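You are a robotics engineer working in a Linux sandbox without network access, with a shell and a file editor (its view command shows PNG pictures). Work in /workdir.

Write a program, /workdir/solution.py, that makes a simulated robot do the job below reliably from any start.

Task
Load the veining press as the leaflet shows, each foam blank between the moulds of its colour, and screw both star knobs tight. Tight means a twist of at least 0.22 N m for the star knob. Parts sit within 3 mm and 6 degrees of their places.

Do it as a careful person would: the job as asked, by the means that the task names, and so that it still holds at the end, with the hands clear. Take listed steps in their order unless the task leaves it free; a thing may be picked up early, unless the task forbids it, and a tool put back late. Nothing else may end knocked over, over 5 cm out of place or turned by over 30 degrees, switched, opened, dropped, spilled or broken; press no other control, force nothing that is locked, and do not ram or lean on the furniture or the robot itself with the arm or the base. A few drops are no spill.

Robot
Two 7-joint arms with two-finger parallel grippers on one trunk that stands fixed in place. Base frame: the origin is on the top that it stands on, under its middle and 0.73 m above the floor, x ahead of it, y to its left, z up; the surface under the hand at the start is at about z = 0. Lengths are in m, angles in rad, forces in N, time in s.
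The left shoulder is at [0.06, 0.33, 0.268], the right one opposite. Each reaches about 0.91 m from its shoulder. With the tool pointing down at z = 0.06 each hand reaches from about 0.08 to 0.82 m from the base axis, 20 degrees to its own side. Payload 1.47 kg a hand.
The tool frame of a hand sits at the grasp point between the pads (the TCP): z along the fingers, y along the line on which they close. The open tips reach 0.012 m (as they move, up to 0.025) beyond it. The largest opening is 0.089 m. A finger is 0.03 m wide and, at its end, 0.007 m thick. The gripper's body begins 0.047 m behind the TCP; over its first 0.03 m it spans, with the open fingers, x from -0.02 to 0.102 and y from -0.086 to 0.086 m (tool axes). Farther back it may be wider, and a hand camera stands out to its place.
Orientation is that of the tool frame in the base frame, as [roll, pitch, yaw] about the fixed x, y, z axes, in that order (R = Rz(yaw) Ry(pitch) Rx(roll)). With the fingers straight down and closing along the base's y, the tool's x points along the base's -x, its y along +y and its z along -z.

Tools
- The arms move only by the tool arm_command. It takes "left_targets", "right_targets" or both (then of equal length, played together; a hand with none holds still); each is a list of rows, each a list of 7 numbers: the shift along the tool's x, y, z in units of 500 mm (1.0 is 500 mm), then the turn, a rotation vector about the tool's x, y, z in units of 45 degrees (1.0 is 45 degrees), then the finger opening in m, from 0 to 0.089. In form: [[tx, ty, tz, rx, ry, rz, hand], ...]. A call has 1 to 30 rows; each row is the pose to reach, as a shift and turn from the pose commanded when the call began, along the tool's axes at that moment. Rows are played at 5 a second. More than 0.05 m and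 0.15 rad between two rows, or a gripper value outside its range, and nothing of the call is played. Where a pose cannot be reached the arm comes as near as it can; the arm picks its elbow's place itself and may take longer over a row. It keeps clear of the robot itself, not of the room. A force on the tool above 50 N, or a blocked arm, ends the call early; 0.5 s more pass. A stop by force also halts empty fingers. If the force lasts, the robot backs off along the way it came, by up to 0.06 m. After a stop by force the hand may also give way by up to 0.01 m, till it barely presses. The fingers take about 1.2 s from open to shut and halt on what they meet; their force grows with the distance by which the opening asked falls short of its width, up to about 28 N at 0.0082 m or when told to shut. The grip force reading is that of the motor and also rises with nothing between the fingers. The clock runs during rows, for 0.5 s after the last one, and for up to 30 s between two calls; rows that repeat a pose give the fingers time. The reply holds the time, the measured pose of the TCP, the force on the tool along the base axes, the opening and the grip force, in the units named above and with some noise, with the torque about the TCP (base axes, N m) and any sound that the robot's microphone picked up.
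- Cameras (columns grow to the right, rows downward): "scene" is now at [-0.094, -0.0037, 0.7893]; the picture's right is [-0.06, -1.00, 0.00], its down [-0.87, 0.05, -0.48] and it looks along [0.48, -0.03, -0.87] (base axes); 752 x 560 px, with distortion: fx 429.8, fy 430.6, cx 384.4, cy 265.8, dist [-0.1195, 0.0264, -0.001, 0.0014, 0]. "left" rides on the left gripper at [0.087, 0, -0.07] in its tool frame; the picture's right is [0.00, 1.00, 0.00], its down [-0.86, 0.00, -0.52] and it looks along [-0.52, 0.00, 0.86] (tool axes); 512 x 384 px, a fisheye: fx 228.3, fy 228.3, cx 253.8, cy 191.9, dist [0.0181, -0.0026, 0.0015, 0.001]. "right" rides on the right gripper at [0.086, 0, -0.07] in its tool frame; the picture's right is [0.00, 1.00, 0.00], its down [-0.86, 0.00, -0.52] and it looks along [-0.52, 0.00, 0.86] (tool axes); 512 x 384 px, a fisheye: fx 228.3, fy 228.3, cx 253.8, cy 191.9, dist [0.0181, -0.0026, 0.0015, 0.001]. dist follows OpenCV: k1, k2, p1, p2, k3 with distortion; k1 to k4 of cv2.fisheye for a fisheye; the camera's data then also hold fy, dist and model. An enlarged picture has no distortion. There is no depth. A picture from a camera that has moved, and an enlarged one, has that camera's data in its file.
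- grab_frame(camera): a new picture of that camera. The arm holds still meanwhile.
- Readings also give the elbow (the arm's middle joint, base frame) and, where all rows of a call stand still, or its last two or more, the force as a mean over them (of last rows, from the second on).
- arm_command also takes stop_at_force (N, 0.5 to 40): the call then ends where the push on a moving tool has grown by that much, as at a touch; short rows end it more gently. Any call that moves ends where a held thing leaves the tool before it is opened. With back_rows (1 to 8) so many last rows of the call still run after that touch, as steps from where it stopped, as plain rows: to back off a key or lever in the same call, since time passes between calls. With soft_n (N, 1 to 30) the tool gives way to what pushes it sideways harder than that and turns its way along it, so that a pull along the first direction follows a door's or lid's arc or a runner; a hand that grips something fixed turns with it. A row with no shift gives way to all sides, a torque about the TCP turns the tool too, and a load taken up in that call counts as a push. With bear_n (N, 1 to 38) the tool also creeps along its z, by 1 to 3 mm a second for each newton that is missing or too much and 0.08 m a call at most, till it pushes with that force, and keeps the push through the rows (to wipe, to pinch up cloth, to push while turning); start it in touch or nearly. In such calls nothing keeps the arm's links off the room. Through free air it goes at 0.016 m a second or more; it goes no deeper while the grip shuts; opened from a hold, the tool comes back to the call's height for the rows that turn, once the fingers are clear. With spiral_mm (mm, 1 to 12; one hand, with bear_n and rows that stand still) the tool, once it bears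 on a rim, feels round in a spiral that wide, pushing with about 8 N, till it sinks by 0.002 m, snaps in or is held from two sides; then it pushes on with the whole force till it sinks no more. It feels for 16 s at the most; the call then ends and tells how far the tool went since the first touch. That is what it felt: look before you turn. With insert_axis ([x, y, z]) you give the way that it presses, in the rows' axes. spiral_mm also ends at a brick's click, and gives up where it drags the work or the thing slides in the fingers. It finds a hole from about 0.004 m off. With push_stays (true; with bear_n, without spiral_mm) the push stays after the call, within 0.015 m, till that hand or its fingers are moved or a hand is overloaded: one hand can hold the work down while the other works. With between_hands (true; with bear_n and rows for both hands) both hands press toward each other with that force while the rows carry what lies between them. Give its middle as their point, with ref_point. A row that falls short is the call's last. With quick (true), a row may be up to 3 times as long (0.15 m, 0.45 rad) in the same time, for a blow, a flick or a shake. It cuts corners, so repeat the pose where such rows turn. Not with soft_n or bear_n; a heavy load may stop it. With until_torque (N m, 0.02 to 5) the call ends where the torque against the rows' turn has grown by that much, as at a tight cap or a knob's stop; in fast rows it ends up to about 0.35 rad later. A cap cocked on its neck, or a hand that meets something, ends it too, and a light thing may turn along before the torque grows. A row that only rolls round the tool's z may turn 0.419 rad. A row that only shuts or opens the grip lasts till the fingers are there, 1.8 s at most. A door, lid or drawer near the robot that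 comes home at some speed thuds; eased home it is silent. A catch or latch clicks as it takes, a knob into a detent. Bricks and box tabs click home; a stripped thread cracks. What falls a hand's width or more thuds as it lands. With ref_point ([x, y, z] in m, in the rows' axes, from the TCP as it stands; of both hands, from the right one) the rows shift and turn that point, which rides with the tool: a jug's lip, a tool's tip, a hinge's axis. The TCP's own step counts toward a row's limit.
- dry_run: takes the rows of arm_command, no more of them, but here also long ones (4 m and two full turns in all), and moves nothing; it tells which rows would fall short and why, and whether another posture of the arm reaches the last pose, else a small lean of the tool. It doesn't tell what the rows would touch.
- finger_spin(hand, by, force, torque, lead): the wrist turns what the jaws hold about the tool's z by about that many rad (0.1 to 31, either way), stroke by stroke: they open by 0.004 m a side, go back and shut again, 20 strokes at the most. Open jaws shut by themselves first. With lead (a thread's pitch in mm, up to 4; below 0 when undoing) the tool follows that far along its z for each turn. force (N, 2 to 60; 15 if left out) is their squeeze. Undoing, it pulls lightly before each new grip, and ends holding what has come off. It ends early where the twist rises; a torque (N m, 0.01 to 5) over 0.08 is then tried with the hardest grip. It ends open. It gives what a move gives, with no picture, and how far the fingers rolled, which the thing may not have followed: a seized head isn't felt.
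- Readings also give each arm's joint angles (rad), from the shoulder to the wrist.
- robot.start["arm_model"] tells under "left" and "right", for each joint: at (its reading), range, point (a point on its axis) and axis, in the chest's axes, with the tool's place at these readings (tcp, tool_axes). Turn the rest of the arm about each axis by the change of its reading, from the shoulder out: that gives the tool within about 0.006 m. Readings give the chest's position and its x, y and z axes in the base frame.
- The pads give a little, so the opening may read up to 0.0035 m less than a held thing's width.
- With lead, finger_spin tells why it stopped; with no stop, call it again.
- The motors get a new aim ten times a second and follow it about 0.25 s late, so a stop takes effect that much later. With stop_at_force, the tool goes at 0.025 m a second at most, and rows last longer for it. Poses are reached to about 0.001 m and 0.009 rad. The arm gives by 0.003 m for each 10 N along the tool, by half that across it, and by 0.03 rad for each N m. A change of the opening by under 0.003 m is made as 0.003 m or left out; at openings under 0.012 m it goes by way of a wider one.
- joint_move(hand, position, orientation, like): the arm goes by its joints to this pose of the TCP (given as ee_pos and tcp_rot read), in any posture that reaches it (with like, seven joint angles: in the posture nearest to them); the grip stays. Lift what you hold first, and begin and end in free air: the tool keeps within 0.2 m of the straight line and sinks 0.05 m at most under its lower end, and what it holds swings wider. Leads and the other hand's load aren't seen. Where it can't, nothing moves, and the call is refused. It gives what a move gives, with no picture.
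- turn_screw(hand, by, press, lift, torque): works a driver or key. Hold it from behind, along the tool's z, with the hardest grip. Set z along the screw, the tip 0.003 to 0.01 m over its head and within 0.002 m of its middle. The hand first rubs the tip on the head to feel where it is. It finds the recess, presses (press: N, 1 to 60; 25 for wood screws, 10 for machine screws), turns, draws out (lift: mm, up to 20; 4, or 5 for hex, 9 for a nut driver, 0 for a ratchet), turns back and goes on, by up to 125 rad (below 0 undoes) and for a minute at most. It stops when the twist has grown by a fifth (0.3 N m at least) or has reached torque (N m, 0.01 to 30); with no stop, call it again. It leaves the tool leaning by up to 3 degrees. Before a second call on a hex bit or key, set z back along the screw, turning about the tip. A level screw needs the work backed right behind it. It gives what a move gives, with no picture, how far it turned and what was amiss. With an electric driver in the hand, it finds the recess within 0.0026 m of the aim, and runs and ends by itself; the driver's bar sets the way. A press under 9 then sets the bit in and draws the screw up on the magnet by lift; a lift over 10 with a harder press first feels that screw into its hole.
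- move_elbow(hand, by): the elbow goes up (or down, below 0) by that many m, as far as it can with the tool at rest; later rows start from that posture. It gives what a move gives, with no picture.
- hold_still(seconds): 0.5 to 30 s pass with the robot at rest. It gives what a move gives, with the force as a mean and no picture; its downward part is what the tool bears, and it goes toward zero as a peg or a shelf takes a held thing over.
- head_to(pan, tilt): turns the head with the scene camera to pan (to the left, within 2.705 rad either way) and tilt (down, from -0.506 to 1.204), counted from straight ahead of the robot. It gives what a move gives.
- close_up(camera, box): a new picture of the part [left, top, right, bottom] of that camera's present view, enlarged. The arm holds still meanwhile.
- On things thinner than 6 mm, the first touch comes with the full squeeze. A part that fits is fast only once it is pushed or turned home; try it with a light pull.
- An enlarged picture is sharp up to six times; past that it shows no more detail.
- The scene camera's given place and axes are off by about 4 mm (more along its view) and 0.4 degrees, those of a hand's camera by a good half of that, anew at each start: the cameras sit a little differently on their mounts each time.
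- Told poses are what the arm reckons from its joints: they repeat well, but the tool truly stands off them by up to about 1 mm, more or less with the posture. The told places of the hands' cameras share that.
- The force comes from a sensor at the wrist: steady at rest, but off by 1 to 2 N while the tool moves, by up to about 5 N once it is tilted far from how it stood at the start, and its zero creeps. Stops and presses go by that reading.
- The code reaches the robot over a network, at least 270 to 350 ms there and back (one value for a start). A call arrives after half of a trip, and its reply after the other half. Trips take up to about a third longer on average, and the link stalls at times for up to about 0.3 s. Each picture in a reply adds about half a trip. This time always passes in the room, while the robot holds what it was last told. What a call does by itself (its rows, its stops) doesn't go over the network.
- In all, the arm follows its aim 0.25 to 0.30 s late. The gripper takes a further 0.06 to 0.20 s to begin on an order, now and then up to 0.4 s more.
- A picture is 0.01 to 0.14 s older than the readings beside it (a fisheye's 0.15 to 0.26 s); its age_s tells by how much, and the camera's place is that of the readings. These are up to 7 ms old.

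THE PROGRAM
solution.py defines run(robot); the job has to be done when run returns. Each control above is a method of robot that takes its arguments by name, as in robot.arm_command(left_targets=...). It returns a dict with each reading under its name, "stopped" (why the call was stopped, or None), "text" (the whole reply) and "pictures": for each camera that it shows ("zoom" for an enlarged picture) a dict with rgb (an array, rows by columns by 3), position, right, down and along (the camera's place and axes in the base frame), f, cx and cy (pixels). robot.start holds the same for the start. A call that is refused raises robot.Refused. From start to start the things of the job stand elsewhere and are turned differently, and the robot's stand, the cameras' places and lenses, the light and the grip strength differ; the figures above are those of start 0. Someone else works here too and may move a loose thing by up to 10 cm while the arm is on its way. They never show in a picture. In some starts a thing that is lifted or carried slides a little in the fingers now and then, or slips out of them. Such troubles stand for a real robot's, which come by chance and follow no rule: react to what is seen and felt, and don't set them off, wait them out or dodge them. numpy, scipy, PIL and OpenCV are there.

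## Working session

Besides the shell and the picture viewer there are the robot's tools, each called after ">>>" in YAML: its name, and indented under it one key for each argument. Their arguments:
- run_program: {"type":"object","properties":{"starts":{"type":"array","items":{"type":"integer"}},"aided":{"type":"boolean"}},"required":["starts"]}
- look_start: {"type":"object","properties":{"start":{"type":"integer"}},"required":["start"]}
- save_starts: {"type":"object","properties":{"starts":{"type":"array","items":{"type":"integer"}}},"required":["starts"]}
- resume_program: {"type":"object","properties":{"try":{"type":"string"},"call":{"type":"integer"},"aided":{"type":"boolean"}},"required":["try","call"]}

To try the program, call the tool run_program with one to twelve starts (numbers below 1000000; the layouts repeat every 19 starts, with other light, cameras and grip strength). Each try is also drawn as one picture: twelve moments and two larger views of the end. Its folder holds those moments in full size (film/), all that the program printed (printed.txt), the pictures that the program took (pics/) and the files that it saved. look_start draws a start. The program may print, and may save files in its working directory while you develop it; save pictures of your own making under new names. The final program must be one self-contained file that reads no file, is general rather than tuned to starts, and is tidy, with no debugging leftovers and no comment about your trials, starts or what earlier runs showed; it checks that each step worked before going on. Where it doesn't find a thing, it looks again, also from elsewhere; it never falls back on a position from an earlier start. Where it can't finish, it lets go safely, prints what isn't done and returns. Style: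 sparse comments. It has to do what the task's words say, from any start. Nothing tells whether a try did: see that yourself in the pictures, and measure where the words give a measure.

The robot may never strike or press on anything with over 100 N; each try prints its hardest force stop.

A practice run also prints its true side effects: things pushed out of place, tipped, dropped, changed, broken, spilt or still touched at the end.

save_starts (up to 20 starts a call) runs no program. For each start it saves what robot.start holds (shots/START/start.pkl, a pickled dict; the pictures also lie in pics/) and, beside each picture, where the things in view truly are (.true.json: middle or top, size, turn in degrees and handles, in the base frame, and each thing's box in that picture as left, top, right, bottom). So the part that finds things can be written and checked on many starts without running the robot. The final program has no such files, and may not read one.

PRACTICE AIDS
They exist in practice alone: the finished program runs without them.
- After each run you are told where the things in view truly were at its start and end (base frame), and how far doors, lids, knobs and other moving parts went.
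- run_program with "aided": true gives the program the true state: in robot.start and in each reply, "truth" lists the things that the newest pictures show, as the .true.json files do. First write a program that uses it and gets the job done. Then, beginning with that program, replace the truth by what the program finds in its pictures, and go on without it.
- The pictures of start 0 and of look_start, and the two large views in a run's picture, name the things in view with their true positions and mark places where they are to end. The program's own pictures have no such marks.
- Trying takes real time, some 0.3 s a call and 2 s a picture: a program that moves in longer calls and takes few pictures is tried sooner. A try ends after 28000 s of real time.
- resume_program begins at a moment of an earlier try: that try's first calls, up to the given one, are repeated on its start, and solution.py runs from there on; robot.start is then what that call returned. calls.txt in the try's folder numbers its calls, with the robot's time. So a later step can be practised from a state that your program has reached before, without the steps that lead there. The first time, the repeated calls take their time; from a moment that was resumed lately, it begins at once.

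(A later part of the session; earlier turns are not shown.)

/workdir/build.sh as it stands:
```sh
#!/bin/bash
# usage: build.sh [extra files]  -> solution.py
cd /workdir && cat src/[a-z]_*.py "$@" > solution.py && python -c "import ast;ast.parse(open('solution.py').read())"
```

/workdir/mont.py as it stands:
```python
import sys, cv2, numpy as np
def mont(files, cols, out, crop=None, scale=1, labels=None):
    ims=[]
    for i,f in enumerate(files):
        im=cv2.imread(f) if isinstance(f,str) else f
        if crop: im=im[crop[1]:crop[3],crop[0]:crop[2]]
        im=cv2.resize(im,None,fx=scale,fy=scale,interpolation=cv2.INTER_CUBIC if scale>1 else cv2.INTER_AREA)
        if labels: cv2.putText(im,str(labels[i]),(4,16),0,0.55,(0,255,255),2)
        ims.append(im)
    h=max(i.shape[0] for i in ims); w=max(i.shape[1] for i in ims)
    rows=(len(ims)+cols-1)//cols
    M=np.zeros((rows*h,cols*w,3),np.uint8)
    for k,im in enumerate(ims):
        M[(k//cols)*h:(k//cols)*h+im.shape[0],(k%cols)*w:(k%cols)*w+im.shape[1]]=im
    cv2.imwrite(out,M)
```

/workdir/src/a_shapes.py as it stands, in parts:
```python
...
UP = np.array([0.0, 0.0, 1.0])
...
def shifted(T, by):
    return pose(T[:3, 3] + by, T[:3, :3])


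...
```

```bash
cd /workdir && cat src/d_rig.py
```

```text
# ---------------------------------------------------------------- what is where

PARTS = ['lower leaf mould', 'lower petal mould', 'upper leaf mould', 'upper petal mould', 'bar', 'knob', 'washer',
         'leaf blank', 'petal blank', 'sleeve']
BOARD_TOP = 0.006
LEAFLET = Solid([(x, y, z) for y in (-0.3, 0.3) for x, z in ((0.165, 0), (0.315, 0.27), (0.38, 0.27), (0.38, 0))])


def level(T):
    return pose(T[:3, 3], turn(2, yaw_of(T)))


def righted(shape, T):
    """The same pose, taken the right way up where the part has no top or bottom."""
    if shape.flip and T[2, 2] < -0.01:
        return lying(shape, carry(T, shape.middle), T[:3, :3] @ turn(0, math.pi))
    return T


class Rig:
    """The robot and what it knows of the table."""

    def __init__(self, robot):
        self.robot, self.state = robot, dict(robot.start)
        self.casts = {name: np.zeros(2) for name in ('scene', 'left', 'right')}
        self.scene_correction = np.eye(4)
        self.arms = {name: Arm(self, name) for name in ('left', 'right')}
        self.board = self.base = None
        self.loose, self.seated = [], {}

    def call(self, name, **arguments):
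        try:
            reply = getattr(self.robot, name)(**arguments)
        except self.robot.Refused as refusal:
            raise Trouble(f'{name} was refused: {refusal}')
        self.state.update(reply)
        return reply

    def close_up(self, camera, lens, uv, half):
        size = np.array(lens['rgb'].shape[1::-1])
        half = half * min(1, (size / 2 / half).min())
        uv = np.clip(uv, half, size - half)
        box = np.concatenate([uv - half, uv + half]).round().astype(int).tolist()
        return self.call('close_up', camera=camera, box=box)['pictures']['zoom']

    def scene(self, point, radius):
        lens = self.robot.start['pictures']['scene']
        view = Shot(lens)
        ray = (view.project(np.asarray(point)) - view.centre) / view.f
        uv = view.centre + view.f * ray * (1 + lens['dist'][0] * min(ray @ ray, 1))
        half = radius / view.pixel(np.asarray(point)) * np.array([1, view.size[1] / view.size[0]])
        return Shot(self.close_up('scene', lens, uv, half), self.scene_correction, self.casts['scene'])

    @property
    def walls(self):
        """The room that the arms may use; a narrow one until the board is found."""
        x, y = self.board.T[:2, 3] if self.board else (0.32, 0.1)
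        return np.array([-1, y - 0.595, 0]), np.array([x + 0.36, 1.2, 2])

    @property
    def zone(self):
        x, y = self.board.T[:2, 3]
        return np.array([0.09, y - 0.58]), np.array([x + 0.185, y + 0.54])

    def in_press(self):
        return [Thing(t.shape, self.base.T @ t.T) for t in self.seated.values()]

    def things(self):
        return ([self.base] if self.base else []) + self.in_press() + self.loose

    def obstacles(self, but=None):
        if not self.board:
            return []
        things = [t for t in self.things() if t is not but] + [Thing(HOLDERS, self.board.T)]
        return [s for t in things for s in t.shadows()] + [LEAFLET.at(self.board.T)]

    def blockers(self, but=None):
        return [s for t in self.things() if t is not but for s in t.solids()]

    def floor(self, point):
        """The height of the table, board, holder or base plate under a point."""
        solids = self.board.solids() + Thing(HOLDERS, self.board.T).solids() + self.base.solids()[:1]
        tops = [s.corners[:, 2].max() for s in solids]
        return max([0.0] + [top for s, top in zip(solids, tops) if top < point[2] + 0.003
                            and (s.planes @ (point[0], point[1], top - 0.001, 1)).max() < 0])

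    def park(self, arm):
        y = self.board.T[1, 3] if self.board else 0.1
        place = np.array([0.37, y - arm.side * 0.42, 0.3])
        if norm(arm.tool[:3, 3] - place) > 0.03:
            arm.travel(downward(place, math.pi - arm.side * 0.3))

    def missing(self, name):
        held = [arm.held for arm in self.arms.values() if arm.held]
        return SHAPES[name].count - sum(t.shape.name == name for t in self.loose + held + list(self.seated.values()))

    def gather(self, shots, names=PARTS, floor=0.009):
        """Adds the parts that are missing from the list and show in these pictures."""
        for name in names:
            shape = SHAPES[name]
            if self.missing(name) > 0:
                taken = [t for t in self.things() if t is not self.base or floor < 0.012]
                found = [f for shot in shots for f in detect(shot, shape, self.zone, taken, floor)]
                for _, thing in sorted(found, key=lambda f: -f[0]):
                    twin = any(norm(t.middle - thing.middle)[()] < 0.016 for t in self.loose if t.shape is shape)
                    if self.missing(name) > 0 and not twin:
                        self.loose.append(Thing(shape, righted(shape, thing.T)))

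    def find_board(self):
        shape = SHAPES['board']
        for radius in (0.62, 0.8, 0.55):
            shot = self.scene((0.35, 0, 0), radius)
            guesses = [pose((0.35, 0, 0), turn(2, a)) for a in np.arange(-8, 9) * 0.04]
            fits = [refine([shot], shape, T, [0.05, 0.05, 1e-4, 1e-4, 1e-4, 0.1], 0.016)
                    for _, T in search(shot, shape, guesses, 0.22)]
            T, found, _ = max(fits, key=lambda f: f[1])
            if found > 0.4:
                self.board = Thing(shape, level(T))
                self.casts['scene'] = self.casts['scene'] + colour_errors(shot, shape, T)[0]
                return
        raise Trouble('the board is not in sight')

    def overview(self):
        """Pictures of the whole table from the head, with the arms out of the way."""
        for arm in self.arms.values():
            self.park(arm)
        if not self.board:
            self.find_board()
        return [self.scene(carry(self.board.T, (-0.055, y, 0)), 0.27) for y in (0, 0.31, -0.33)]

    def find_base(self, shots):
        found = [f for shot in shots for f in detect(shot, SHAPES['base'], self.zone, [], BOARD_TOP)]
        if not found:
            raise Trouble('the press base is not in sight')
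        T = max(found, key=lambda f: f[0])[1].T
        self.base = Thing(SHAPES['base'], pose((*T[:2, 3], BOARD_TOP), turn(2, yaw_of(T))))

    def view_from(self, arm, point, height, yaws=np.arange(12) * math.pi / 6):
        """Brings the hand's camera over a point."""
        self.park(arm.other)
        poses = [downward((*point[:2], height), yaw) @ pose((-0.3 * height + 0.03, 0, 0)) for yaw in yaws]
        costs = [arm.posture(T, None)[1] + 0.3 * norm(spin_of(T[:3, :3] @ arm.tool[:3, :3].T)) for T in poses]
        arm.travel(poses[int(np.argmin(costs))])

    def hunt(self, names, floor=0.009):
        """Looks for missing parts with the hands' cameras, place by place, until all are found."""
        places = [(-0.1, 0.34), (-0.1, -0.36), (0.06, 0.34), (0.06, -0.36), (-0.13, 0.11), (-0.13, -0.13),
                  (0.07, 0.11), (0.07, -0.13)]
        lost = [name for name in names if self.missing(name) > 0]
        side = 1 if lost and ('mould' in lost[0] or 'blank' in lost[0]) else -1
        for x, y in sorted(places, key=lambda p: (abs(p[1]) < 0.2, p[1] * side < 0)):
            if not any(self.missing(name) > 0 for name in names):
                return
            point = carry(self.board.T, (x, y, 0))
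            arm = self.arms['left' if y > 0 else 'right']
            try:
                self.view_from(arm, point, 0.22)
            except Trouble:
                continue
            self.gather([arm.look(point, 0.17)], names, floor)

    def calibrate(self, arm):
        """Finds how the hand's camera truly sits, from views of the base."""
        shape, views = SHAPES['base'], []
        self.park(arm.other)
        for x, y, z, yaw in ((0.0, 0.0, 0.16, 0.8), (0.0, -0.03, 0.135, 1.57), (-0.035, 0.0, 0.135, 3.14),
                             (0.0, 0.03, 0.135, 4.6), (-0.07, 0.02, 0.2, 3.14)):
            try:
                arm.travel(downward(carry(self.base.T, (x, y * arm.side, z)), yaw * arm.side))
            except Trouble:
                continue
            shot = arm.look(self.base.middle - 0.02 * UP, 0.135)
            merit, T = track(shot, self.base, 0.025)
            if not merit:
                raise Trouble('the press base has moved')
            self.base.T = pose((*T[:2, 3], BOARD_TOP), turn(2, yaw_of(T)))
            self.casts[arm.name] = self.casts[arm.name] + 0.6 * colour_errors(shot, shape, T)[0]
            trace = Trace(shot, shape, T, 0.7 * MM)
            gaps, strength = trace.match(T, 1.0)
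            views.append((arm.tool, trace, trace.uv + trace.normals * gaps[:, None], np.sqrt(trace.weight * strength)))
        if len(views) < 3:
            raise Trouble('too few views of the press base')

        def errors(x):
            base, out = self.base.T @ pose((*x[6:8], 0), turn(2, x[8])), [x[:3] / 0.003, x[3:6] / 0.003]
            for tool, trace, seen, weight in views:
                trace.shot.camera = tool @ mounted(x) @ inverse(tool) @ trace.shot.told
                out.append(((trace.shot.project(carry(base, trace.points)) - seen) * trace.normals).sum(1) * weight)
            return np.concatenate(out)

        def mounted(x):
            return arm.mount @ pose(x[:3], spin(x[3:6])) @ inverse(arm.mount)

        fit = least_squares(errors, np.zeros(9), loss='soft_l1', x_scale=MM)
        if np.median(abs(fit.fun)) > 1.2 or norm(fit.x[:3]) > 0.012:
            raise Trouble('the views of the press base disagree')
        arm.correction = mounted(fit.x)
        self.base.T = self.base.T @ pose((*fit.x[6:8], 0), turn(2, fit.x[8]))
        return fit

    def survey(self):
        self.board = self.base = None
        self.loose, self.scene_correction = [], np.eye(4)
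        shots = self.overview()
        self.find_base(shots[:1])
        self.gather(shots)
        seen = self.base.T.copy()
        for name in ('right', 'left'):
            self.calibrate(self.arms[name])
        shift = self.base.T[:3, 3] - seen[:3, 3]
        if norm(shift) < 0.02:
            self.scene_correction = pose(shift)
            for thing in self.loose + [self.board]:
                thing.T = shifted(thing.T, shift)
        self.hunt(PARTS)

    def recover(self, name):
        """Searches for a part that is not where it was, from the head and then from the hands."""
        shots = self.overview()
        for floor in (0.007, 0.03):
            self.gather(shots, [name], floor)
        for floor in (0.007, 0.03):
            self.hunt([name], floor)

    def settle(self, shots, thing):
        """Sets a part that lies flat exactly on what is under it."""
        shape, T = thing.shape, thing.T
        floor = self.floor(T[:3, 3])
        if T[2, 2] > math.cos(0.07 if shape.radius < 0.1 else 0.015) and abs(T[2, 3] - floor) < 0.004:
            ground = shots[0].ground(shots[0].project(thing.middle), floor + shape.middle[2])
            flat = lying(shape, ground, turn(2, yaw_of(T)))
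            thing.T = refine(shots, shape, flat, [0.003, 0.003, 1e-4, 1e-4, 1e-4, 0.05], 1.5 * MM)[0]

    def inspect(self, arm, target):
        """Measures a part and its neighbours from close by; returns whether it is still there."""
        shape = target.shape
        wide = arm.look(target.middle, max(0.115, shape.radius + 0.03))
        gone = []
        for thing in self.loose:
            near = norm(thing.middle - target.middle) < 0.07 + shape.radius + thing.shape.radius
            if near and Trace(wide, thing.shape, thing.T, MM, self.blockers(thing)).share > 0.7:
                merit, T = track(wide, thing, others=self.blockers(thing))
                if merit:
                    thing.T = T
                else:
                    gone.append(thing)
        self.loose = [t for t in self.loose if t not in gone]
        self.gather([wide], [name for name in PARTS if name in {t.shape.name for t in gone}])
        self.loose += [t for t in gone if t is not target and self.missing(t.shape.name) > 0]
        if target in gone:
            return False
        close = wide if shape.radius > 0.1 else arm.look(target.middle, shape.radius + 0.012)
        merit, T = track(close, target, 0.008, self.blockers(target))
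        if not merit:
            self.loose.remove(target)
            return False
        target.T = righted(shape, T)
        self.settle([close], target)
        return True

    def measure_base(self, arm, point=None, radius=0.055):
        """Measures the base past what lies on it and what the hand holds; returns the pictures."""
        shots = [arm.look(self.base.middle - 0.02 * UP, 0.135)]
        if point is not None:
            shots.append(arm.look(point, radius))
        shape, others = self.base.shape, [s for t in self.in_press() + self.loose for s in t.solids()]
        if arm.held:
            for shot in shots:
                shot.blockers += Thing(arm.held.shape, arm.tool @ arm.held.T).solids()
        slack = [0.004, 0.004, 0.001, 0.002, 0.002, 0.04]
        for wider in (False, True):
            guesses = [self.base.T]
            if wider:
                turned = [self.base.T @ pose(R=turn(2, a)) for a in np.arange(-5, 6) * 0.04]
                guesses = [T for _, T in search(shots[0], shape, turned, 0.03)]
            for T in guesses:
                T, found, share = refine(shots, shape, T, slack, 3 * MM, others)
                if found > 0.7 and share > 0.12:
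                    self.base.T = level(T)
                    return shots
        raise Moved('the press base is not where it was')


class Moved(Trouble):
    pass
```

```bash
cd /workdir && cat src/e_task.py; cat devlog.py; cat t4.py
```

```text
# ---------------------------------------------------------------- the job

STUD_TOP = 0.079
HOVER = 0.112


class Seat:
    """A place in the press: its pose on the base, and the height at which a part enters it."""

    def __init__(self, name, y, z, mouth, on=None):
        self.name, self.shape, self.on = name, SHAPES[name], on
        self.T, self.mouth = pose((0, y * MM, z * MM)), mouth * MM
        self.on_stud = self.mouth >= STUD_TOP - MM


def leaflet():
    lower = {kind: Seat(f'lower {kind} mould', y, 10, 15) for kind, y in POCKETS.items()}
    return [list(lower.values()),
            [Seat(f'{kind} blank', y, 21, 28, lower[kind]) for kind, y in POCKETS.items()],
            [Seat(f'upper {kind} mould', y, 22.5, 28, lower[kind]) for kind, y in POCKETS.items()],
            [Seat('sleeve', y, 10, 79) for y in STUDS], [Seat('bar', 0, 42, 79)],
            [Seat('washer', y, 54, 79) for y in STUDS], [Seat('knob', y, 68.5, 79) for y in STUDS]]


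class Grasp:
    """The tool's pose on a part, the part's width there, and what speaks against it."""

    def __init__(self, tips, yaw, width, cost=0.0, pitch=0.0, R=np.eye(3)):
        self.width, self.cost = width * MM, cost
        self.T = pose(np.array(tips) * MM, R @ turn(2, yaw) @ DOWN @ turn(1, pitch)) @ pose((0, 0, -tip_depth(self.width)))


def grasps(shape):
    quarter, name = math.pi / 2, shape.name
    if 'mould' in name:
        low = 7.5 if 'lower' in name else 9
        return [Grasp((a * (k % 2 == 0), a * (k % 2), low + up), k * quarter, 58 if k % 2 else 48, abs(a) / 8 + up / 3)
                for k in range(4) for a in (0, 9, -9) for up in (0, 3.5)]
    if 'blank' in name:
        x, width = (-6.4, 29) if 'leaf' in name else (7.5, 33)
        return [Grasp((x, 0, -1.8), k * math.pi, width) for k in range(2)]
    if name == 'bar':
        return [Grasp((0, y, 2.5), k * quarter, 52, abs(y) / 20) for k in (1, 3) for y in (0, 15, -15, 30, -30, 45, -45)]
    if name == 'knob':
        return [Grasp((0, 0, 7), k * math.pi / 3 + quarter, 34.5) for k in range(6)]
    low, width = (14, 18) if name == 'sleeve' else (0.3, 24)
    return [Grasp((0, 0, low), k * math.pi / 6, width) for k in range(12)]


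def variants(shape, T):
    """The poses in which a part looks the same."""
    period = shape.period or math.pi / 6
    return [T @ pose(R=turn(2, k * period)) for k in range(round(2 * math.pi / period))]


def nearest_variant(shape, T, like):
    yaw = yaw_of(inverse(T) @ like)
    return T @ pose(R=turn(2, yaw - wrap(yaw, shape.period) if shape.period else yaw))


class Plan:
    def __init__(self, cost, arm, thing, grasp, opening, joints, goal):
        self.cost, self.arm, self.thing, self.grasp = cost, arm, thing, grasp
        self.opening, self.joints, self.goal = opening, joints, goal


class Job:
    def __init__(self, robot):
        self.rig = Rig(robot)
        self.failed = []

    def seat_pose(self, seat):
        """Where the part is to lie, in the base's frame."""
        if seat.on:
            return self.rig.seated[seat.on].T @ inverse(seat.on.T) @ seat.T
        return seat.T

    def rate(self, arm, T, opening, solids):
        """The cost of bringing the hand down to a pose, and the posture for it."""
        gap = clearance(carry(T, hand_points(opening)), solids, 0.008)
        if gap < 0.0008:
            return np.inf, None
        joints, cost = arm.posture(T)
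        return cost + 3 * (1 - gap / 0.008) ** 2, joints

    def plan(self, thing, goals, arms):
        """The best way for one of the arms to take a thing and to lay it in one of the goal poses."""
        solids, best, known = self.rig.obstacles(thing), None, {}
        for arm, grasp in itertools.product(arms, grasps(thing.shape)):
            T = thing.T @ grasp.T
            cost, joints, opening = min(
                ((c + extra, q, grasp.width + play) for play, extra in ((0.014, 0), (0.009, 0.5), (0.005, 1.5))
                 for c, q in [self.rate(arm, T, grasp.width + play, solids)]), key=lambda r: r[0])
            cost += grasp.cost + 4 * max(0.0, arm.side * (T[1, 3] - self.rig.base.T[1, 3]) + 0.05)
            cost += sum(3 for a, t, F in self.failed if a is arm and t is thing.shape and np.allclose(F, grasp.T))
            for goal in goals if cost < (best.cost if best else np.inf) else ():
                G = goal @ grasp.T
                key = arm.name, tuple(G.round(3).ravel())
                if key not in known:
                    known[key] = self.rate(arm, G, grasp.width + 0.006, solids)[0]
                if cost + known[key] < (best.cost if best else np.inf):
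                    best = Plan(cost + known[key], arm, thing, grasp, opening, joints, goal)
        return best

    def above(self, arm, T, height=HOVER):
        """The pose over T at which the hand and its load are that high."""
        points = hand_points(arm.opening)[::5]
        if arm.held:
            points = np.concatenate([points, carry(arm.held.T, arm.held.shape.corners)])
        return shifted(T, (height - carry(T, points)[:, 2].min()) * UP)

    def rise(self, arm, height=HOVER):
        T = self.above(arm, arm.aim, height)
        if T[2, 3] > arm.aim[2, 3] + 0.002:
            arm.move(T, step=0.016)

    def pick(self, plan, goals):
        """Takes the thing after a close look; returns the plan as it stands after that look."""
        rig, arm, thing, shape = self.rig, plan.arm, plan.thing, plan.thing.shape
        rig.park(arm.other)
        for _ in range(3):
            arm.travel(self.above(arm, thing.T @ plan.grasp.T), plan.joints)
            if abs(arm.opening - plan.opening) > 0.002:
                arm.grip(plan.opening)
            if not rig.inspect(arm, thing):
                raise Trouble(f'the {shape.name} is not where it was')
            plan = self.plan(thing, goals, [arm])
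            if not plan:
                raise Trouble(f'there is no room to take the {shape.name}')
            T = thing.T @ plan.grasp.T
            if norm(spin_of(T[:3, :3] @ arm.aim[:3, :3].T)) < 0.35 and norm((T - arm.aim)[:2, 3]) < 0.03:
                break
        else:
            arm.travel(self.above(arm, T), plan.joints)
        if abs(arm.opening - plan.opening) > 0.002:
            arm.grip(plan.opening)
        self.failed.append((arm, shape, plan.grasp.T))
        arm.move(self.above(arm, T, HOVER - 0.015))
        tips = carry(T, (0, 0, tip_depth(plan.grasp.width)))
        floor = BOARD_TOP if rig.floor(tips + 0.003 * UP) > 0 else 0.0
        if tips[2] < floor + 0.0015:
            arm.move(shifted(T, (floor - tips[2] - 0.003) * UP), guard=4, gently=0.008)
            arm.move(shifted(arm.aim, 0.0011 * UP))
        elif arm.move(T, guard=5, gently=0.004) and arm.tool[2, 3] > T[2, 3] + 0.003:
            raise Trouble(f'the fingers met something over the {shape.name}')
        arm.grip(plan.grasp.width - (0.0045 if 'blank' in shape.name else 0.012))
        if abs(arm.width - plan.grasp.width) > 0.003 or arm.reading('finger_force') < 3:
            arm.grip(plan.opening)
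            raise Trouble(f'the fingers missed the {shape.name}')
        rig.loose.remove(thing)
        arm.held, arm.held_width = Thing(shape, inverse(arm.tool) @ thing.T), arm.width
        self.rise(arm)
        self.failed.pop()
        return plan

    def measure_hold(self, arm):
        """Measures how the part lies in the fingers."""
        held, tool = arm.held, arm.tool
        shape, before = held.shape, tool @ held.T
        if shape.radius > 0.1:
            shots = [arm.look(carry(before, (0, y * MM, 0.012)), 0.045) for y in STUDS]
        else:
            shots = [arm.look(carry(before, shape.middle), shape.radius + 0.01)]
        axes, best = tool[:3, :3], (0, None)
        for x, z, pitch in sorted(itertools.product((0, -0.005, 0.005), (0, 0.004, 0.008), (0, -0.2, 0.2)), key=np.count_nonzero):
            guess = tool @ pose((x, 0, z + 0.02), turn(1, pitch)) @ pose((0, 0, -0.02)) @ held.T
            T, found, share = refine(shots, shape, guess, [0.004, 0.0015, 0.004, 0.01, 0.12, 0.03], 3 * MM, axes=axes)
            best = max(best, (found * (share > 0.1), T), key=lambda b: b[0])
            if best[0] > 0.85:
                break
        found, T = best
        if found < 0.55:
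            raise Trouble(f'the {shape.name} does not show in the fingers')
        tilt = np.cross(T[:3, 2], before[:3, 2])
        if norm(tilt) < 0.04 and shape.radius < 0.1:
            guess = lying(shape, carry(T, shape.middle), spin(tilt) @ T[:3, :3])
            T = refine(shots, shape, guess, [0.004, 0.0015, 0.002, 0.002, 0.004, 0.03], 1.5 * MM, axes=axes)[0]
        held.T = inverse(tool) @ T
        return found

    def aim_at(self, arm, seat):
        """The tool pose that puts the held part on its seat."""
        goal = nearest_variant(seat.shape, self.rig.base.T @ self.seat_pose(seat), arm.tool @ arm.held.T)
        return goal @ inverse(arm.held.T)

    def measure_mould(self, seat, shots):
        """Measures the lower mould that a blank or an upper mould goes into."""
        rig, mould = self.rig, self.rig.seated[seat.on]
        T, found, share = refine(shots, mould.shape, rig.base.T @ mould.T, [0.002, 0.002, 3e-4, 0.002, 0.002, 0.03],
                                 2 * MM, rig.base.solids())
        if found > 0.75 and share > 0.5:
            mould.T = level(inverse(rig.base.T) @ T)

    def insert(self, arm, seat, goal):
        """Lowers the held part on to its seat and lets go."""
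        rig, shape = self.rig, seat.shape
        aside = np.array([-0.06 if seat.name == 'bar' else 0, 0, 0])
        T = goal @ inverse(arm.held.T)
        arm.travel(shifted(self.above(arm, T), aside), arm.posture(T)[0])
        depth = seat.mouth - self.seat_pose(seat)[2, 3]
        mouth = rig.base.T[:3, 3] * 0
        for attempt in range(6):
            self.measure_hold(arm)
            mouth = carry(rig.base.T, seat.T[:3, 3] * (1, 1, 0) + seat.mouth * UP)
            shots = rig.measure_base(arm, mouth - 0.02 * UP * seat.on_stud if seat.name != 'bar' else None)
            if seat.on:
                self.measure_mould(seat, shots[1:])
            T = self.aim_at(arm, seat)
            if attempt == 0 and not seat.on_stud:
                arm.move(shifted(T, (arm.aim[2, 3] - T[2, 3]) * UP))
                arm.move(shifted(T, (depth + 0.018) * UP), guard=6)
                continue
            arm.move(shifted(T, (arm.aim[2, 3] - T[2, 3]) * UP))
            if 'blank' in seat.name:
                arm.move(self.above(arm, T, mouth[2] + 0.0012), guard=4, gently=0.004)
                break
            arm.move(shifted(T, (depth - 0.006) * UP if seat.on_stud else -0.0015 * UP), guard=4, gently=0.011)
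            if seat.on_stud and arm.tool[2, 3] - T[2, 3] < depth - 0.0045:
                arm.move(shifted(T, -(0.004 if seat.name == 'knob' else 0.001) * UP), guard=5, gently=0.006)
                break
            if not seat.on_stud and arm.tool[2, 3] - T[2, 3] < 0.002:
                break
            if attempt >= 2:
                arm.play([arm.row(arm.aim)] * 3, arm.aim, bear_n=8, spiral_mm=3)
                arm.aim = arm.tool
                arm.check_hold()
                if arm.tool[2, 3] - T[2, 3] < (depth - 0.0045 if seat.on_stud else 0.002):
                    break
            arm.move(shifted(arm.aim, (T[2, 3] + depth + 0.022 - arm.aim[2, 3]) * UP))
            if seat.name == 'bar':
                arm.move(shifted(arm.aim, aside))
        else:
            raise Trouble(f'the {seat.name} does not go in')
        self.release(arm)

    def release(self, arm):
        thing = Thing(arm.held.shape, arm.tool @ arm.held.T)
        arm.held = None
        arm.grip(arm.held_width + 0.007)
        self.rise(arm)
        return thing

    def check_seat(self, arm, seat):
        """Looks whether the seat holds its part as it should, and enters it in the list if so."""
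        rig, shape = self.rig, seat.shape
        rig.seated[seat] = Thing(shape, self.seat_pose(seat))
        try:
            middle = carry(rig.base.T @ self.seat_pose(seat), shape.middle)
            shots = rig.measure_base(arm, middle if shape.radius < 0.1 else None, shape.radius + 0.015)
        finally:
            del rig.seated[seat]
        want = rig.base.T @ self.seat_pose(seat)
        others = [s for s in rig.blockers() if not seat.on or s.corners[:, 2].max() > want[2, 3] + 0.012]
        guesses = [want @ pose(R=turn(2, a)) for a in (np.arange(6) * math.pi / 18 if seat.name == 'knob' else [0])]
        T, found, _ = max((refine(shots[-1:], shape, G, [0.003, 0.003, 0.004, 0.05, 0.05, 0.1], 3 * MM, others)
                           for G in guesses), key=lambda r: r[1])
        error = inverse(want) @ T
        colours = colour_errors(shots[-1], shape, T)
        there = found > 0.6 and len(colours) and norm(colours).max() < 0.35
        turned = abs(yaw_of(error)) > 0.08 and shape.period > 1.1
        good = there and norm(error[:2, 3]) < 0.0025 and abs(error[2, 3]) < 0.003 and error[2, 2] > 0.997 and not turned
        if good:
            rig.seated[seat] = Thing(shape, level(inverse(rig.base.T) @ T))
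        return good, found, error

    def fill(self, seat):
        rig = self.rig
        if not any(t.shape is seat.shape for t in rig.loose):
            rig.recover(seat.name)
        goals = variants(seat.shape, rig.base.T @ self.seat_pose(seat))
        if 'blank' in seat.name:
            goals = [shifted(G, 0.01 * UP) for G in goals]
        plans = [self.plan(t, goals, rig.arms.values()) for t in rig.loose if t.shape is seat.shape]
        plans = [p for p in plans if p]
        if not plans:
            raise Trouble(f'the {seat.name} is not to be had')
        plan = self.pick(min(plans, key=lambda p: p.cost), goals)
        self.insert(plan.arm, seat, plan.goal)
        if not self.check_seat(plan.arm, seat)[0]:
            raise Trouble(f'the {seat.name} does not sit right')

    def work(self):
        self.rig.survey()
        for step in leaflet():
            for seat in step:
                for attempt in range(3):
                    try:
                        self.fill(seat)
                        break
                    except Trouble as trouble:
                        print(f'{seat.name}: {trouble}')
                        for arm in self.rig.arms.values():
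                            if arm.held:
                                raise
                            self.rise(arm)
                else:
                    raise Trouble(f'the {seat.name} is not in place')


def run(robot):
    try:
        Job(robot).work()
    except Trouble as trouble:
        print('Not done:', trouble)


# ---- development logging
import pickle, time, traceback, functools, base64
np.set_printoptions(precision=2, suppress=True, linewidth=200)
LOG = open('dev.txt', 'w')
REC = []
NOW = [0, 0.0]
def dlog(*a):
    print(f'{NOW[0]:4d} {NOW[1]:6.1f}', *a, file=LOG, flush=True)
def dsc(T): return f'{T[:3,3]*1000} r{spin_of(T[:3,:3])*1000}'
def wrapm(cls, name, after):
    f = getattr(cls, name)
    @functools.wraps(f)
    def g(self, *a, **k):
        r = f(self, *a, **k)
        try: after(self, r, *a, **k)
        except Exception as e: dlog('logerr', name, repr(e))
        return r
    setattr(cls, name, g)
class Recorder:
    def __init__(s, robot): s.robot = robot; s.start = robot.start; s.Refused = robot.Refused
    def __getattr__(s, name):
        def f(**k):
            NOW[0] += 1
            try: r = getattr(s.robot, name)(**k)
            except s.Refused as e:
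                REC.append((name, k, str(e))); dlog('REFUSED', name, e); raise
            NOW[1] = r.get('time_s', NOW[1])
            REC.append((name, k, {**r, 'pictures': {c: {a: b for a, b in p.items() if a != 'rgb'} for c, p in r.get('pictures', {}).items()}}))
            if name != 'close_up':
                for h in ('left', 'right'):
                    if k.get('hand') == h or h + '_targets' in k:
                        o = {a: b for a, b in k.items() if a not in ('hand', 'position', 'orientation', 'like') and 'targets' not in a}
                        dlog('  .', name[:5], h[0], len(k.get(h + '_targets', [])) or '', o or '', np.array(r[h + '_ee_pos']) * 1000, 'q', np.array(r[h + '_joint angles']), 'F', r[h + '_wrist_force'], 'Mz', r[h + '_moment'][2], 'w', r[h + '_gripper_width'], r[h + '_finger_force'], (r['stopped'] or '')[:110])
            return r
        return f
wrapm(Rig, 'gather', lambda s, r, *a, **k: dlog('gather', a[1:] if len(a) > 1 and len(a[1]) < 5 else '', 'missing', [n for n in PARTS if s.missing(n) > 0]))
wrapm(Rig, 'survey', lambda s, r: [dlog('thing', t.shape.name, dsc(t.T)) for t in [s.board] + s.things()] + [dlog('casts', s.casts, 'scene', s.scene_correction[:3, 3] * 1000)])
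wrapm(Rig, 'calibrate', lambda s, r, arm: dlog('calib', arm.name, r.x * 1000, 'med', np.median(abs(r.fun)).round(2), dsc(s.base.T)))
wrapm(Rig, 'inspect', lambda s, r, arm, t: dlog('inspect', t.shape.name, r, dsc(t.T)))
wrapm(Rig, 'measure_base', lambda s, r, *a, **k: dlog('base', dsc(s.base.T)))
wrapm(Job, 'pick', lambda s, p, *a, **k: dlog('picked', p.thing.shape.name, p.arm.name, 'cost', round(p.cost, 2), 'open', round(p.opening, 4), 'hold', dsc(p.arm.held.T)))
wrapm(Job, 'measure_hold', lambda s, r, arm: dlog('hold', round(r, 2), dsc(inverse(pose(R=DOWN)) @ arm.held.T)))
wrapm(Job, 'check_seat', lambda s, r, arm, seat, *a: dlog('SEAT', seat.name, *( (r[0], round(r[1], 2), dsc(r[2])) if isinstance(r, tuple) else (r,))))
wrapm(Arm, 'move', lambda s, r, T, **k: dlog('    miss', (s.tool[:3, 3] - T[:3, 3]) * 1000, spin_of(s.tool[:3, :3] @ T[:3, :3].T) * 1000))
_print = print
_run = run
def run(robot):
    global print
    def print(*a, **k):
        if 'file' not in k: dlog('PRINT', *a)
        _print(*a, **k)
    t0 = time.process_time()
    try: _run(Recorder(robot))
    except Exception:
        print(traceback.format_exc()[-1500:])
    finally:
        pickle.dump((robot.start, REC), open('rec.pkl', 'wb'))
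        _print('calls', NOW[0], 'time', NOW[1], 'cpu', round(time.process_time() - t0))
from tv import *
import pickle
class Ref(Exception): pass
class Fake:
    Refused=Ref
    def __init__(s,i): s.start=pickle.load(open(f'shots/{i}/start.pkl','rb'))
    def joint_move(s,hand,position,like,orientation):
        return {hand+'_ee_pos':position,hand+'_tcp_rot':orientation,hand+'_joint angles':like,'stopped':None}
def truth(rig,i):
    for t in json.load(open(f'shots/{i}/pics/000_scene.true.json'))['things']:
        n={'stop sleeve':'sleeve','thick washer':'washer','press bar':'bar','star knob':'knob','press base':'base','press project board':'board'}.get(t['name'],t['name'])
        if n not in SHAPES: continue
        th=Thing(SHAPES[n],pose((*t['centre'][:2],t['centre'][2]-t['size'][2]/2 if n!='board' else 0),turn(2,math.radians(t['yaw']+90))))
        if n=='base': rig.base=th
        elif n=='board': rig.board=th
        else: rig.loose.append(th)
if __name__=='__main__':
  for i in map(int,sys.argv[1:]):
    job=Job(Fake(i)); rig=job.rig; t0=time.time(); out=[]
    for a in rig.arms.values(): rig.park(a)
    truth(rig,i)
    for a in rig.arms.values(): rig.park(a)
    for step in leaflet():
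        for seat in step:
            goals=variants(seat.shape,rig.base.T@job.seat_pose(seat))
            if 'blank' in seat.name: goals=[shifted(G,.01*UP) for G in goals]
            ps=[p for p in [job.plan(t,goals,rig.arms.values()) for t in rig.loose if t.shape is seat.shape] if p]
            rig.seated[seat]=Thing(seat.shape,seat.T)
            if not ps:
                out.append(seat.name+' NONE'); continue
            p=min(ps,key=lambda p:p.cost); rig.loose.remove(p.thing)
            out.append(f'{p.arm.name[0]}{p.cost:.1f}')
    print(i,' '.join(out),round(time.time()-t0))
```

```bash
cd /workdir; cat tv.py; cat dev.py; ls runs; cat shots/1/pics/000_scene.true.json | head -c 1500
```

```text
import glob,json,time,sys
exec(''.join(open(f).read() for f in sorted(glob.glob('/workdir/src/[a-z]_*.py'))))
from dev import loadpic
from mont import mont
np.set_printoptions(precision=2,suppress=True,linewidth=200)
def draw(shot,things,s=1,im=None,others=()):
    if im is None: im=cv2.resize(np.clip(shot.rgb[:,:,::-1]*1.3,0,255).astype(np.uint8),None,fx=s,fy=s,interpolation=cv2.INTER_CUBIC)
    for t in things:
        P,_,w=facing(shot,t.shape,t.T); P=carry(t.T,P); ok=shot.clear(P,shot.blockers+list(others))
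        for u,k in zip((shot.project(P)+0.5)*s-0.5,ok):
            if abs(u).max()<5000: cv2.circle(im,tuple(np.round(u*16).astype(int)),12,(0,255,255) if k else (0,0,255),-1,cv2.LINE_AA,4)
    return im
def desc(T): return f'{T[:3,3]*1000} yaw {np.degrees(yaw_of(T)):.1f} up {np.round(T[:3,2]*1000)}'
def drawfit(shot,shape,T,s=2,others=(),im=None):
    if im is None: im=cv2.resize(np.clip(shot.rgb[:,:,::-1]*1.4,0,255).astype(np.uint8),None,fx=s,fy=s,interpolation=cv2.INTER_CUBIC)
    t=Trace(shot,shape,T,0.7*MM,others)
    if len(t.points)<1: return im
    tol=max(1.0,0.45*MM/t.pixel); g,st=t.match(T,tol)
    for u,gg,ss in zip((t.uv+0.5)*s-0.5,g,st):
        c=(0,0,255) if (ss==0 or abs(gg)>tol) else ((0,255,0) if abs(gg)<tol/2.5 else (0,255,255))
        cv2.circle(im,tuple(np.round(u*16).astype(int)),20,c,-1,cv2.LINE_AA,4)
    return im
import json, pickle, numpy as np, cv2
from mont import mont
def loadpic(path):
    path=path[:-4] if path.endswith('.png') else path
    p=json.load(open(path+'.json'))
    for k in ('position','right','down','along'): p[k]=np.array(p[k],float)
    p['rgb']=cv2.imread(path+'.png')[:,:,::-1].copy()
    return p
def proj(p,X):
    X=np.asarray(X,float); d=X-p['position']
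    x,y,z=d@p['right'],d@p['down'],d@p['along']
    m=p.get('model')
    if m=='fisheye':
        r=np.hypot(x,y)+1e-12; t=np.arctan2(r,z); k=p['dist']
        s=t*(1+k[0]*t**2+k[1]*t**4+k[2]*t**6+k[3]*t**8)/r
        a,b=x*s,y*s
    else:
        a,b=x/z,y/z
        if m=='radial':
            k=p['dist']; r2=a*a+b*b; g=1+k[0]*r2+k[1]*r2*r2+k[4]*r2**3
            a,b=a*g+2*k[2]*a*b+k[3]*(r2+2*a*a), b*g+k[2]*(r2+2*b*b)+2*k[3]*a*b
    return np.stack([p['f']*a+p['cx'],p.get('fy',p['f'])*b+p['cy']],-1)
def ortho(p,x0,x1,y0,y1,z,res):
    xs=np.arange(x1,x0,-res); ys=np.arange(y1,y0,-res)
    X=np.stack(np.broadcast_arrays(xs[:,None],ys[None,:],z),-1)
    uv=proj(p,X).astype(np.float32)
    return cv2.remap(p['rgb'],uv[...,0],uv[...,1],cv2.INTER_CUBIC)
002_start0
003_start1
004_start1
005_start1
006_start1
{"time_s": 0.0, "things": [{"name": "lower leaf mould", "centre": [0.289, 0.355, 0.015], "size": [0.048, 0.058, 0.018], "yaw": -90.0, "tilt": 0, "foot_top_z": [0.006, 0.024], "box": [194, 287, 222, 316]}, {"name": "leaf blank", "centre": [0.289, 0.19, 0.017], "size": [0.029, 0.045, 0.002], "yaw": -90.0, "tilt": 0, "foot_top_z": [0.016, 0.018], "box": [275, 287, 288, 306]}, {"name": "upper leaf mould", "centre": [0.275, 0.281, 0.016], "size": [0.048, 0.058, 0.019], "yaw": -13.0, "tilt": 0, "foot_top_z": [0.006, 0.025], "box": [223, 291, 256, 318]}, {"name": "stop sleeve", "centre": [0.248, -0.288, 0.022], "size": [0.018, 0.018, 0.032], "yaw": -133.0, "tilt": 0, "foot_top_z": [0.006, 0.038], "box": [494, 291, 507, 304]}, {"name": "thick washer", "centre": [0.289, -0.255, 0.017], "size": [0.024, 0.024, 0.005], "yaw": -90.0, "tilt": 0, "foot_top_z": [0.014, 0.019], "box": [476, 277, 487, 288]}, {"name": "lower petal mould", "centre": [0.389, 0.355, 0.015], "size": [0.048, 0.058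, 0.018], "yaw": -90.0, "tilt": 0, "foot_top_z": [0.006, 0.024], "box": [201, 249, 227, 275]}, {"name": "petal blank", "centre": [0.389, 0.19, 0.017], "size": [0.033, 0.045, 0.002], "yaw": -90.0, "tilt": 0, "foot_top_z": [0.016, 0.018], "box": [276, 249, 291, 266]}, {"name": "upper petal mould", "centre": [0.389, 0.27, 0.016], "size": [0.048, 0.058, 0.019], "yaw": -90.0, "tilt": 0, "foot_top_z": [0.006, 0.025], "box": [237, 247, 261, 273]}, {"name": "stop sleeve", "centre": [0.472, -0.138, 0.022], "size": [
```

View /workdir/start0/pics/000_scene.png

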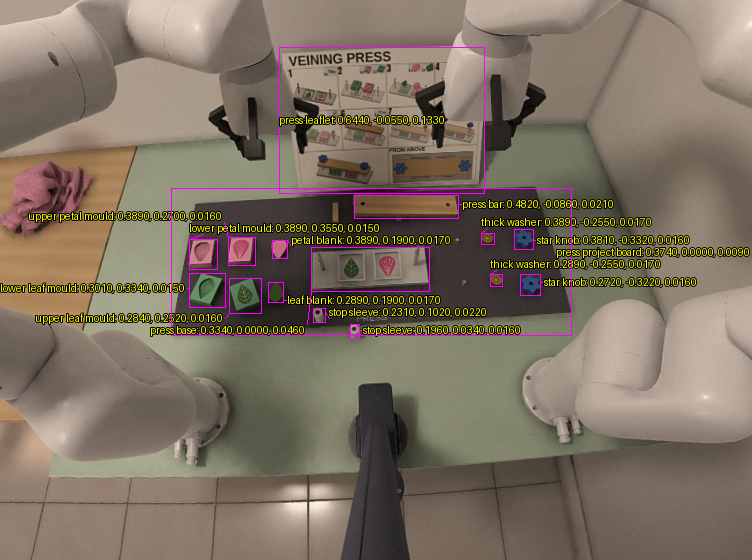

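```bash
cd /workdir && python - <<'E'
import re
s=open('src/e_task.py').read()
s=s.replace("(14, 18) if name == 'sleeve' else (0.3, 24)","(14, 18) if name == 'sleeve' else (1.0, 24)")
s=s.replace("        mouth = rig.base.T[:3, 3] * 0\n","")
s=s.replace("""        if 'blank' in seat.name:
            goals = [shifted(G, 0.01 * UP) for G in goals]
""","""        goals = [shifted(G, (0.01 if 'blank' in seat.name else 0.002) * UP) for G in goals]
""")
open('src/e_task.py','w').write(s)
s=open('t4.py').read()
s=s.replace("            if 'blank' in seat.name: goals=[shifted(G,.01*UP) for G in goals]","            goals=[shifted(G,(.01 if 'blank' in seat.name else .002)*UP) for G in goals]")
open('t4.py','w').write(s)
E
(python t4.py 0 1 2 3 4 5 6 7 8 9 > /tmp/a.txt 2>&1 &  python t4.py 10 11 12 13 14 15 16 17 18 > /tmp/b.txt 2>&1; wait); cat /tmp/a.txt /tmp/b.txt
```

```text
0 l1.3 l0.2 l4.5 l1.9 l1.2 l0.1 l0.1 l0.1 r0.7 r1.1 r2.1 r0.0 l1.7 6
1 l1.7 l0.2 l2.3 l1.9 r1.4 l0.1 r0.2 l1.9 l0.3 r1.1 r2.1 r0.0 r1.5 5
2 r2.6 l0.3 l2.5 l2.2 r1.4 l0.1 r2.3 sleeve NONE r0.1 r1.2 r3.4 r0.1 r2.2 6
3 l1.3 l0.2 l1.9 l4.5 l0.2 l0.1 r0.0 r0.0 l0.4 r1.1 r2.5 r0.0 r0.6 6
4 l2.4 l0.2 l4.4 l2.0 l2.2 l0.1 r0.0 l1.4 l0.3 r1.1 r1.8 r0.0 l1.6 6
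5 l2.5 l0.3 r3.2 l1.9 l2.5 l0.2 r0.0 r0.0 r0.5 r1.1 l2.3 r0.1 l2.1 6
6 l0.7 l0.5 r3.1 l1.9 l1.2 l0.1 r0.1 r0.6 r0.1 r1.1 r1.1 r0.0 r0.9 6
7 l1.7 l0.2 l2.4 l2.0 r1.3 l0.1 r0.0 r2.7 l0.3 r1.1 r2.1 r0.0 r1.5 6
8 l2.5 l0.2 l4.4 petal blank NONE l2.2 l0.2 r0.0 r0.2 l0.1 r1.1 r1.8 r0.0 l1.7 6
9 r2.0 l0.2 l1.9 l1.9 l0.7 l0.1 r0.0 l2.1 r0.1 r1.1 l2.3 r0.0 r1.2 6
10 l0.7 l0.3 r3.1 l1.9 l1.4 l0.1 r0.0 r0.5 r1.4 r1.1 r1.1 r0.0 r0.9 6
11 l1.7 l1.0 l2.3 l1.9 l1.2 l0.1 r0.1 l0.4 r0.1 r1.1 r2.1 r0.0 l1.5 6
12 l2.4 l0.3 r3.2 l1.9 l2.5 l0.2 l1.5 r2.6 l0.1 r1.1 l2.3 r0.0 r2.3 6
13 l1.7 l0.7 l2.3 l1.9 l1.2 l0.1 r0.0 l0.0 l0.3 r1.1 r2.1 r0.0 l1.8 6
14 l1.3 l0.3 r2.9 l2.5 r1.4 l0.1 r0.0 r0.0 r0.2 r1.1 r1.6 r0.0 r1.3 6
15 l1.3 l0.4 r2.9 l2.5 r1.4 l0.1 r0.4 l1.9 r0.1 r1.1 r1.6 r0.0 r0.8 6
16 l1.7 l0.2 l2.3 l2.7 l1.2 l0.1 r0.0 r0.4 l0.3 r1.1 r2.1 r0.0 r1.5 6
17 l1.7 l0.3 l1.9 l1.9 l0.7 l0.1 r0.0 r0.0 l0.3 r1.1 l2.3 r0.0 r0.8 6
18 l1.7 l0.4 l2.3 l1.9 l1.2 l0.2 r0.0 r0.0 l0.1 r1.1 r2.1 r0.0 l1.7 7
```

```bash
cd /workdir && ./build.sh devlog.py && wc -l solution.py
```

```text
1465 solution.py
```

>>> run_program:
  starts: [1]

```text
start 1: the program ran to its end; ended at 337 s after 197 calls; force stops 0; side effects: none; picture: runs/007_start1/film.png
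truly, at the start (base frame, m): lower leaf mould middle [0.289, 0.355, 0.015], turned -90.0 degrees; leaf blank middle [0.289, 0.19, 0.017], turned -90.0 degrees; upper leaf mould middle [0.275, 0.281, 0.016], turned -13.0 degrees; stop sleeve middle [0.248, -0.288, 0.022], turned -133.0 degrees; thick washer middle [0.289, -0.255, 0.017], turned -90.0 degrees; lower petal mould middle [0.389, 0.355, 0.015], turned -90.0 degrees; petal blank middle [0.389, 0.19, 0.017], turned -90.0 degrees; upper petal mould middle [0.389, 0.27, 0.016], turned -90.0 degrees; stop sleeve middle [0.472, -0.138, 0.022], turned 176.0 degrees; thick washer middle [0.389, -0.255, 0.017], turned -90.0 degrees; press bar middle [0.479, 0.0, 0.022], turned -90.0 degrees; star knob middle [0.289, -0.34, 0.016], turned -90.0 degrees; star knob middle [0.389, -0.34, 0.016], turned -90.0 degrees; press leaflet middle [0.639, 0.0, 0.133], turned -90.0 degrees; press project board middle [0.374, 0.0, 0.009], turned -90.0 degrees; press base middle [0.334, 0.0, 0.046], turned -90.0 degrees
truly, at the end (base frame, m): lower leaf mould middle [0.334, 0.038, 0.027], turned -90.0 degrees; leaf blank middle [0.334, 0.038, 0.03], turned -89.0 degrees; upper leaf mould middle [0.335, 0.038, 0.04], turned -90.0 degrees; stop sleeve middle [0.248, -0.288, 0.022], turned -133.0 degrees; thick washer middle [0.289, -0.255, 0.017], turned -90.0 degrees; lower petal mould middle [0.335, -0.036, 0.027], turned -90.0 degrees; petal blank middle [0.335, -0.037, 0.03], turned -90.0 degrees; upper petal mould middle [0.336, -0.036, 0.041], turned -90.0 degrees; stop sleeve middle [0.334, 0.095, 0.034], turned -8.0 degrees; thick washer middle [0.389, -0.255, 0.017], turned -90.0 degrees; press bar middle [0.479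, 0.0, 0.022], turned -90.0 degrees; star knob middle [0.289, -0.34, 0.016], turned -90.0 degrees; star knob middle [0.389, -0.34, 0.016], turned -90.0 degrees; press base middle [0.334, 0.0, 0.046], turned -90.0 degrees; press project board middle [0.374, 0.0, 0.009], turned -90.0 degrees
sleeve: a pose is out of reach
sleeve: a pose is out of reach
sleeve: a pose is out of reach
Not done: the sleeve is not in place
calls 197 time 336.0 cpu 32
```

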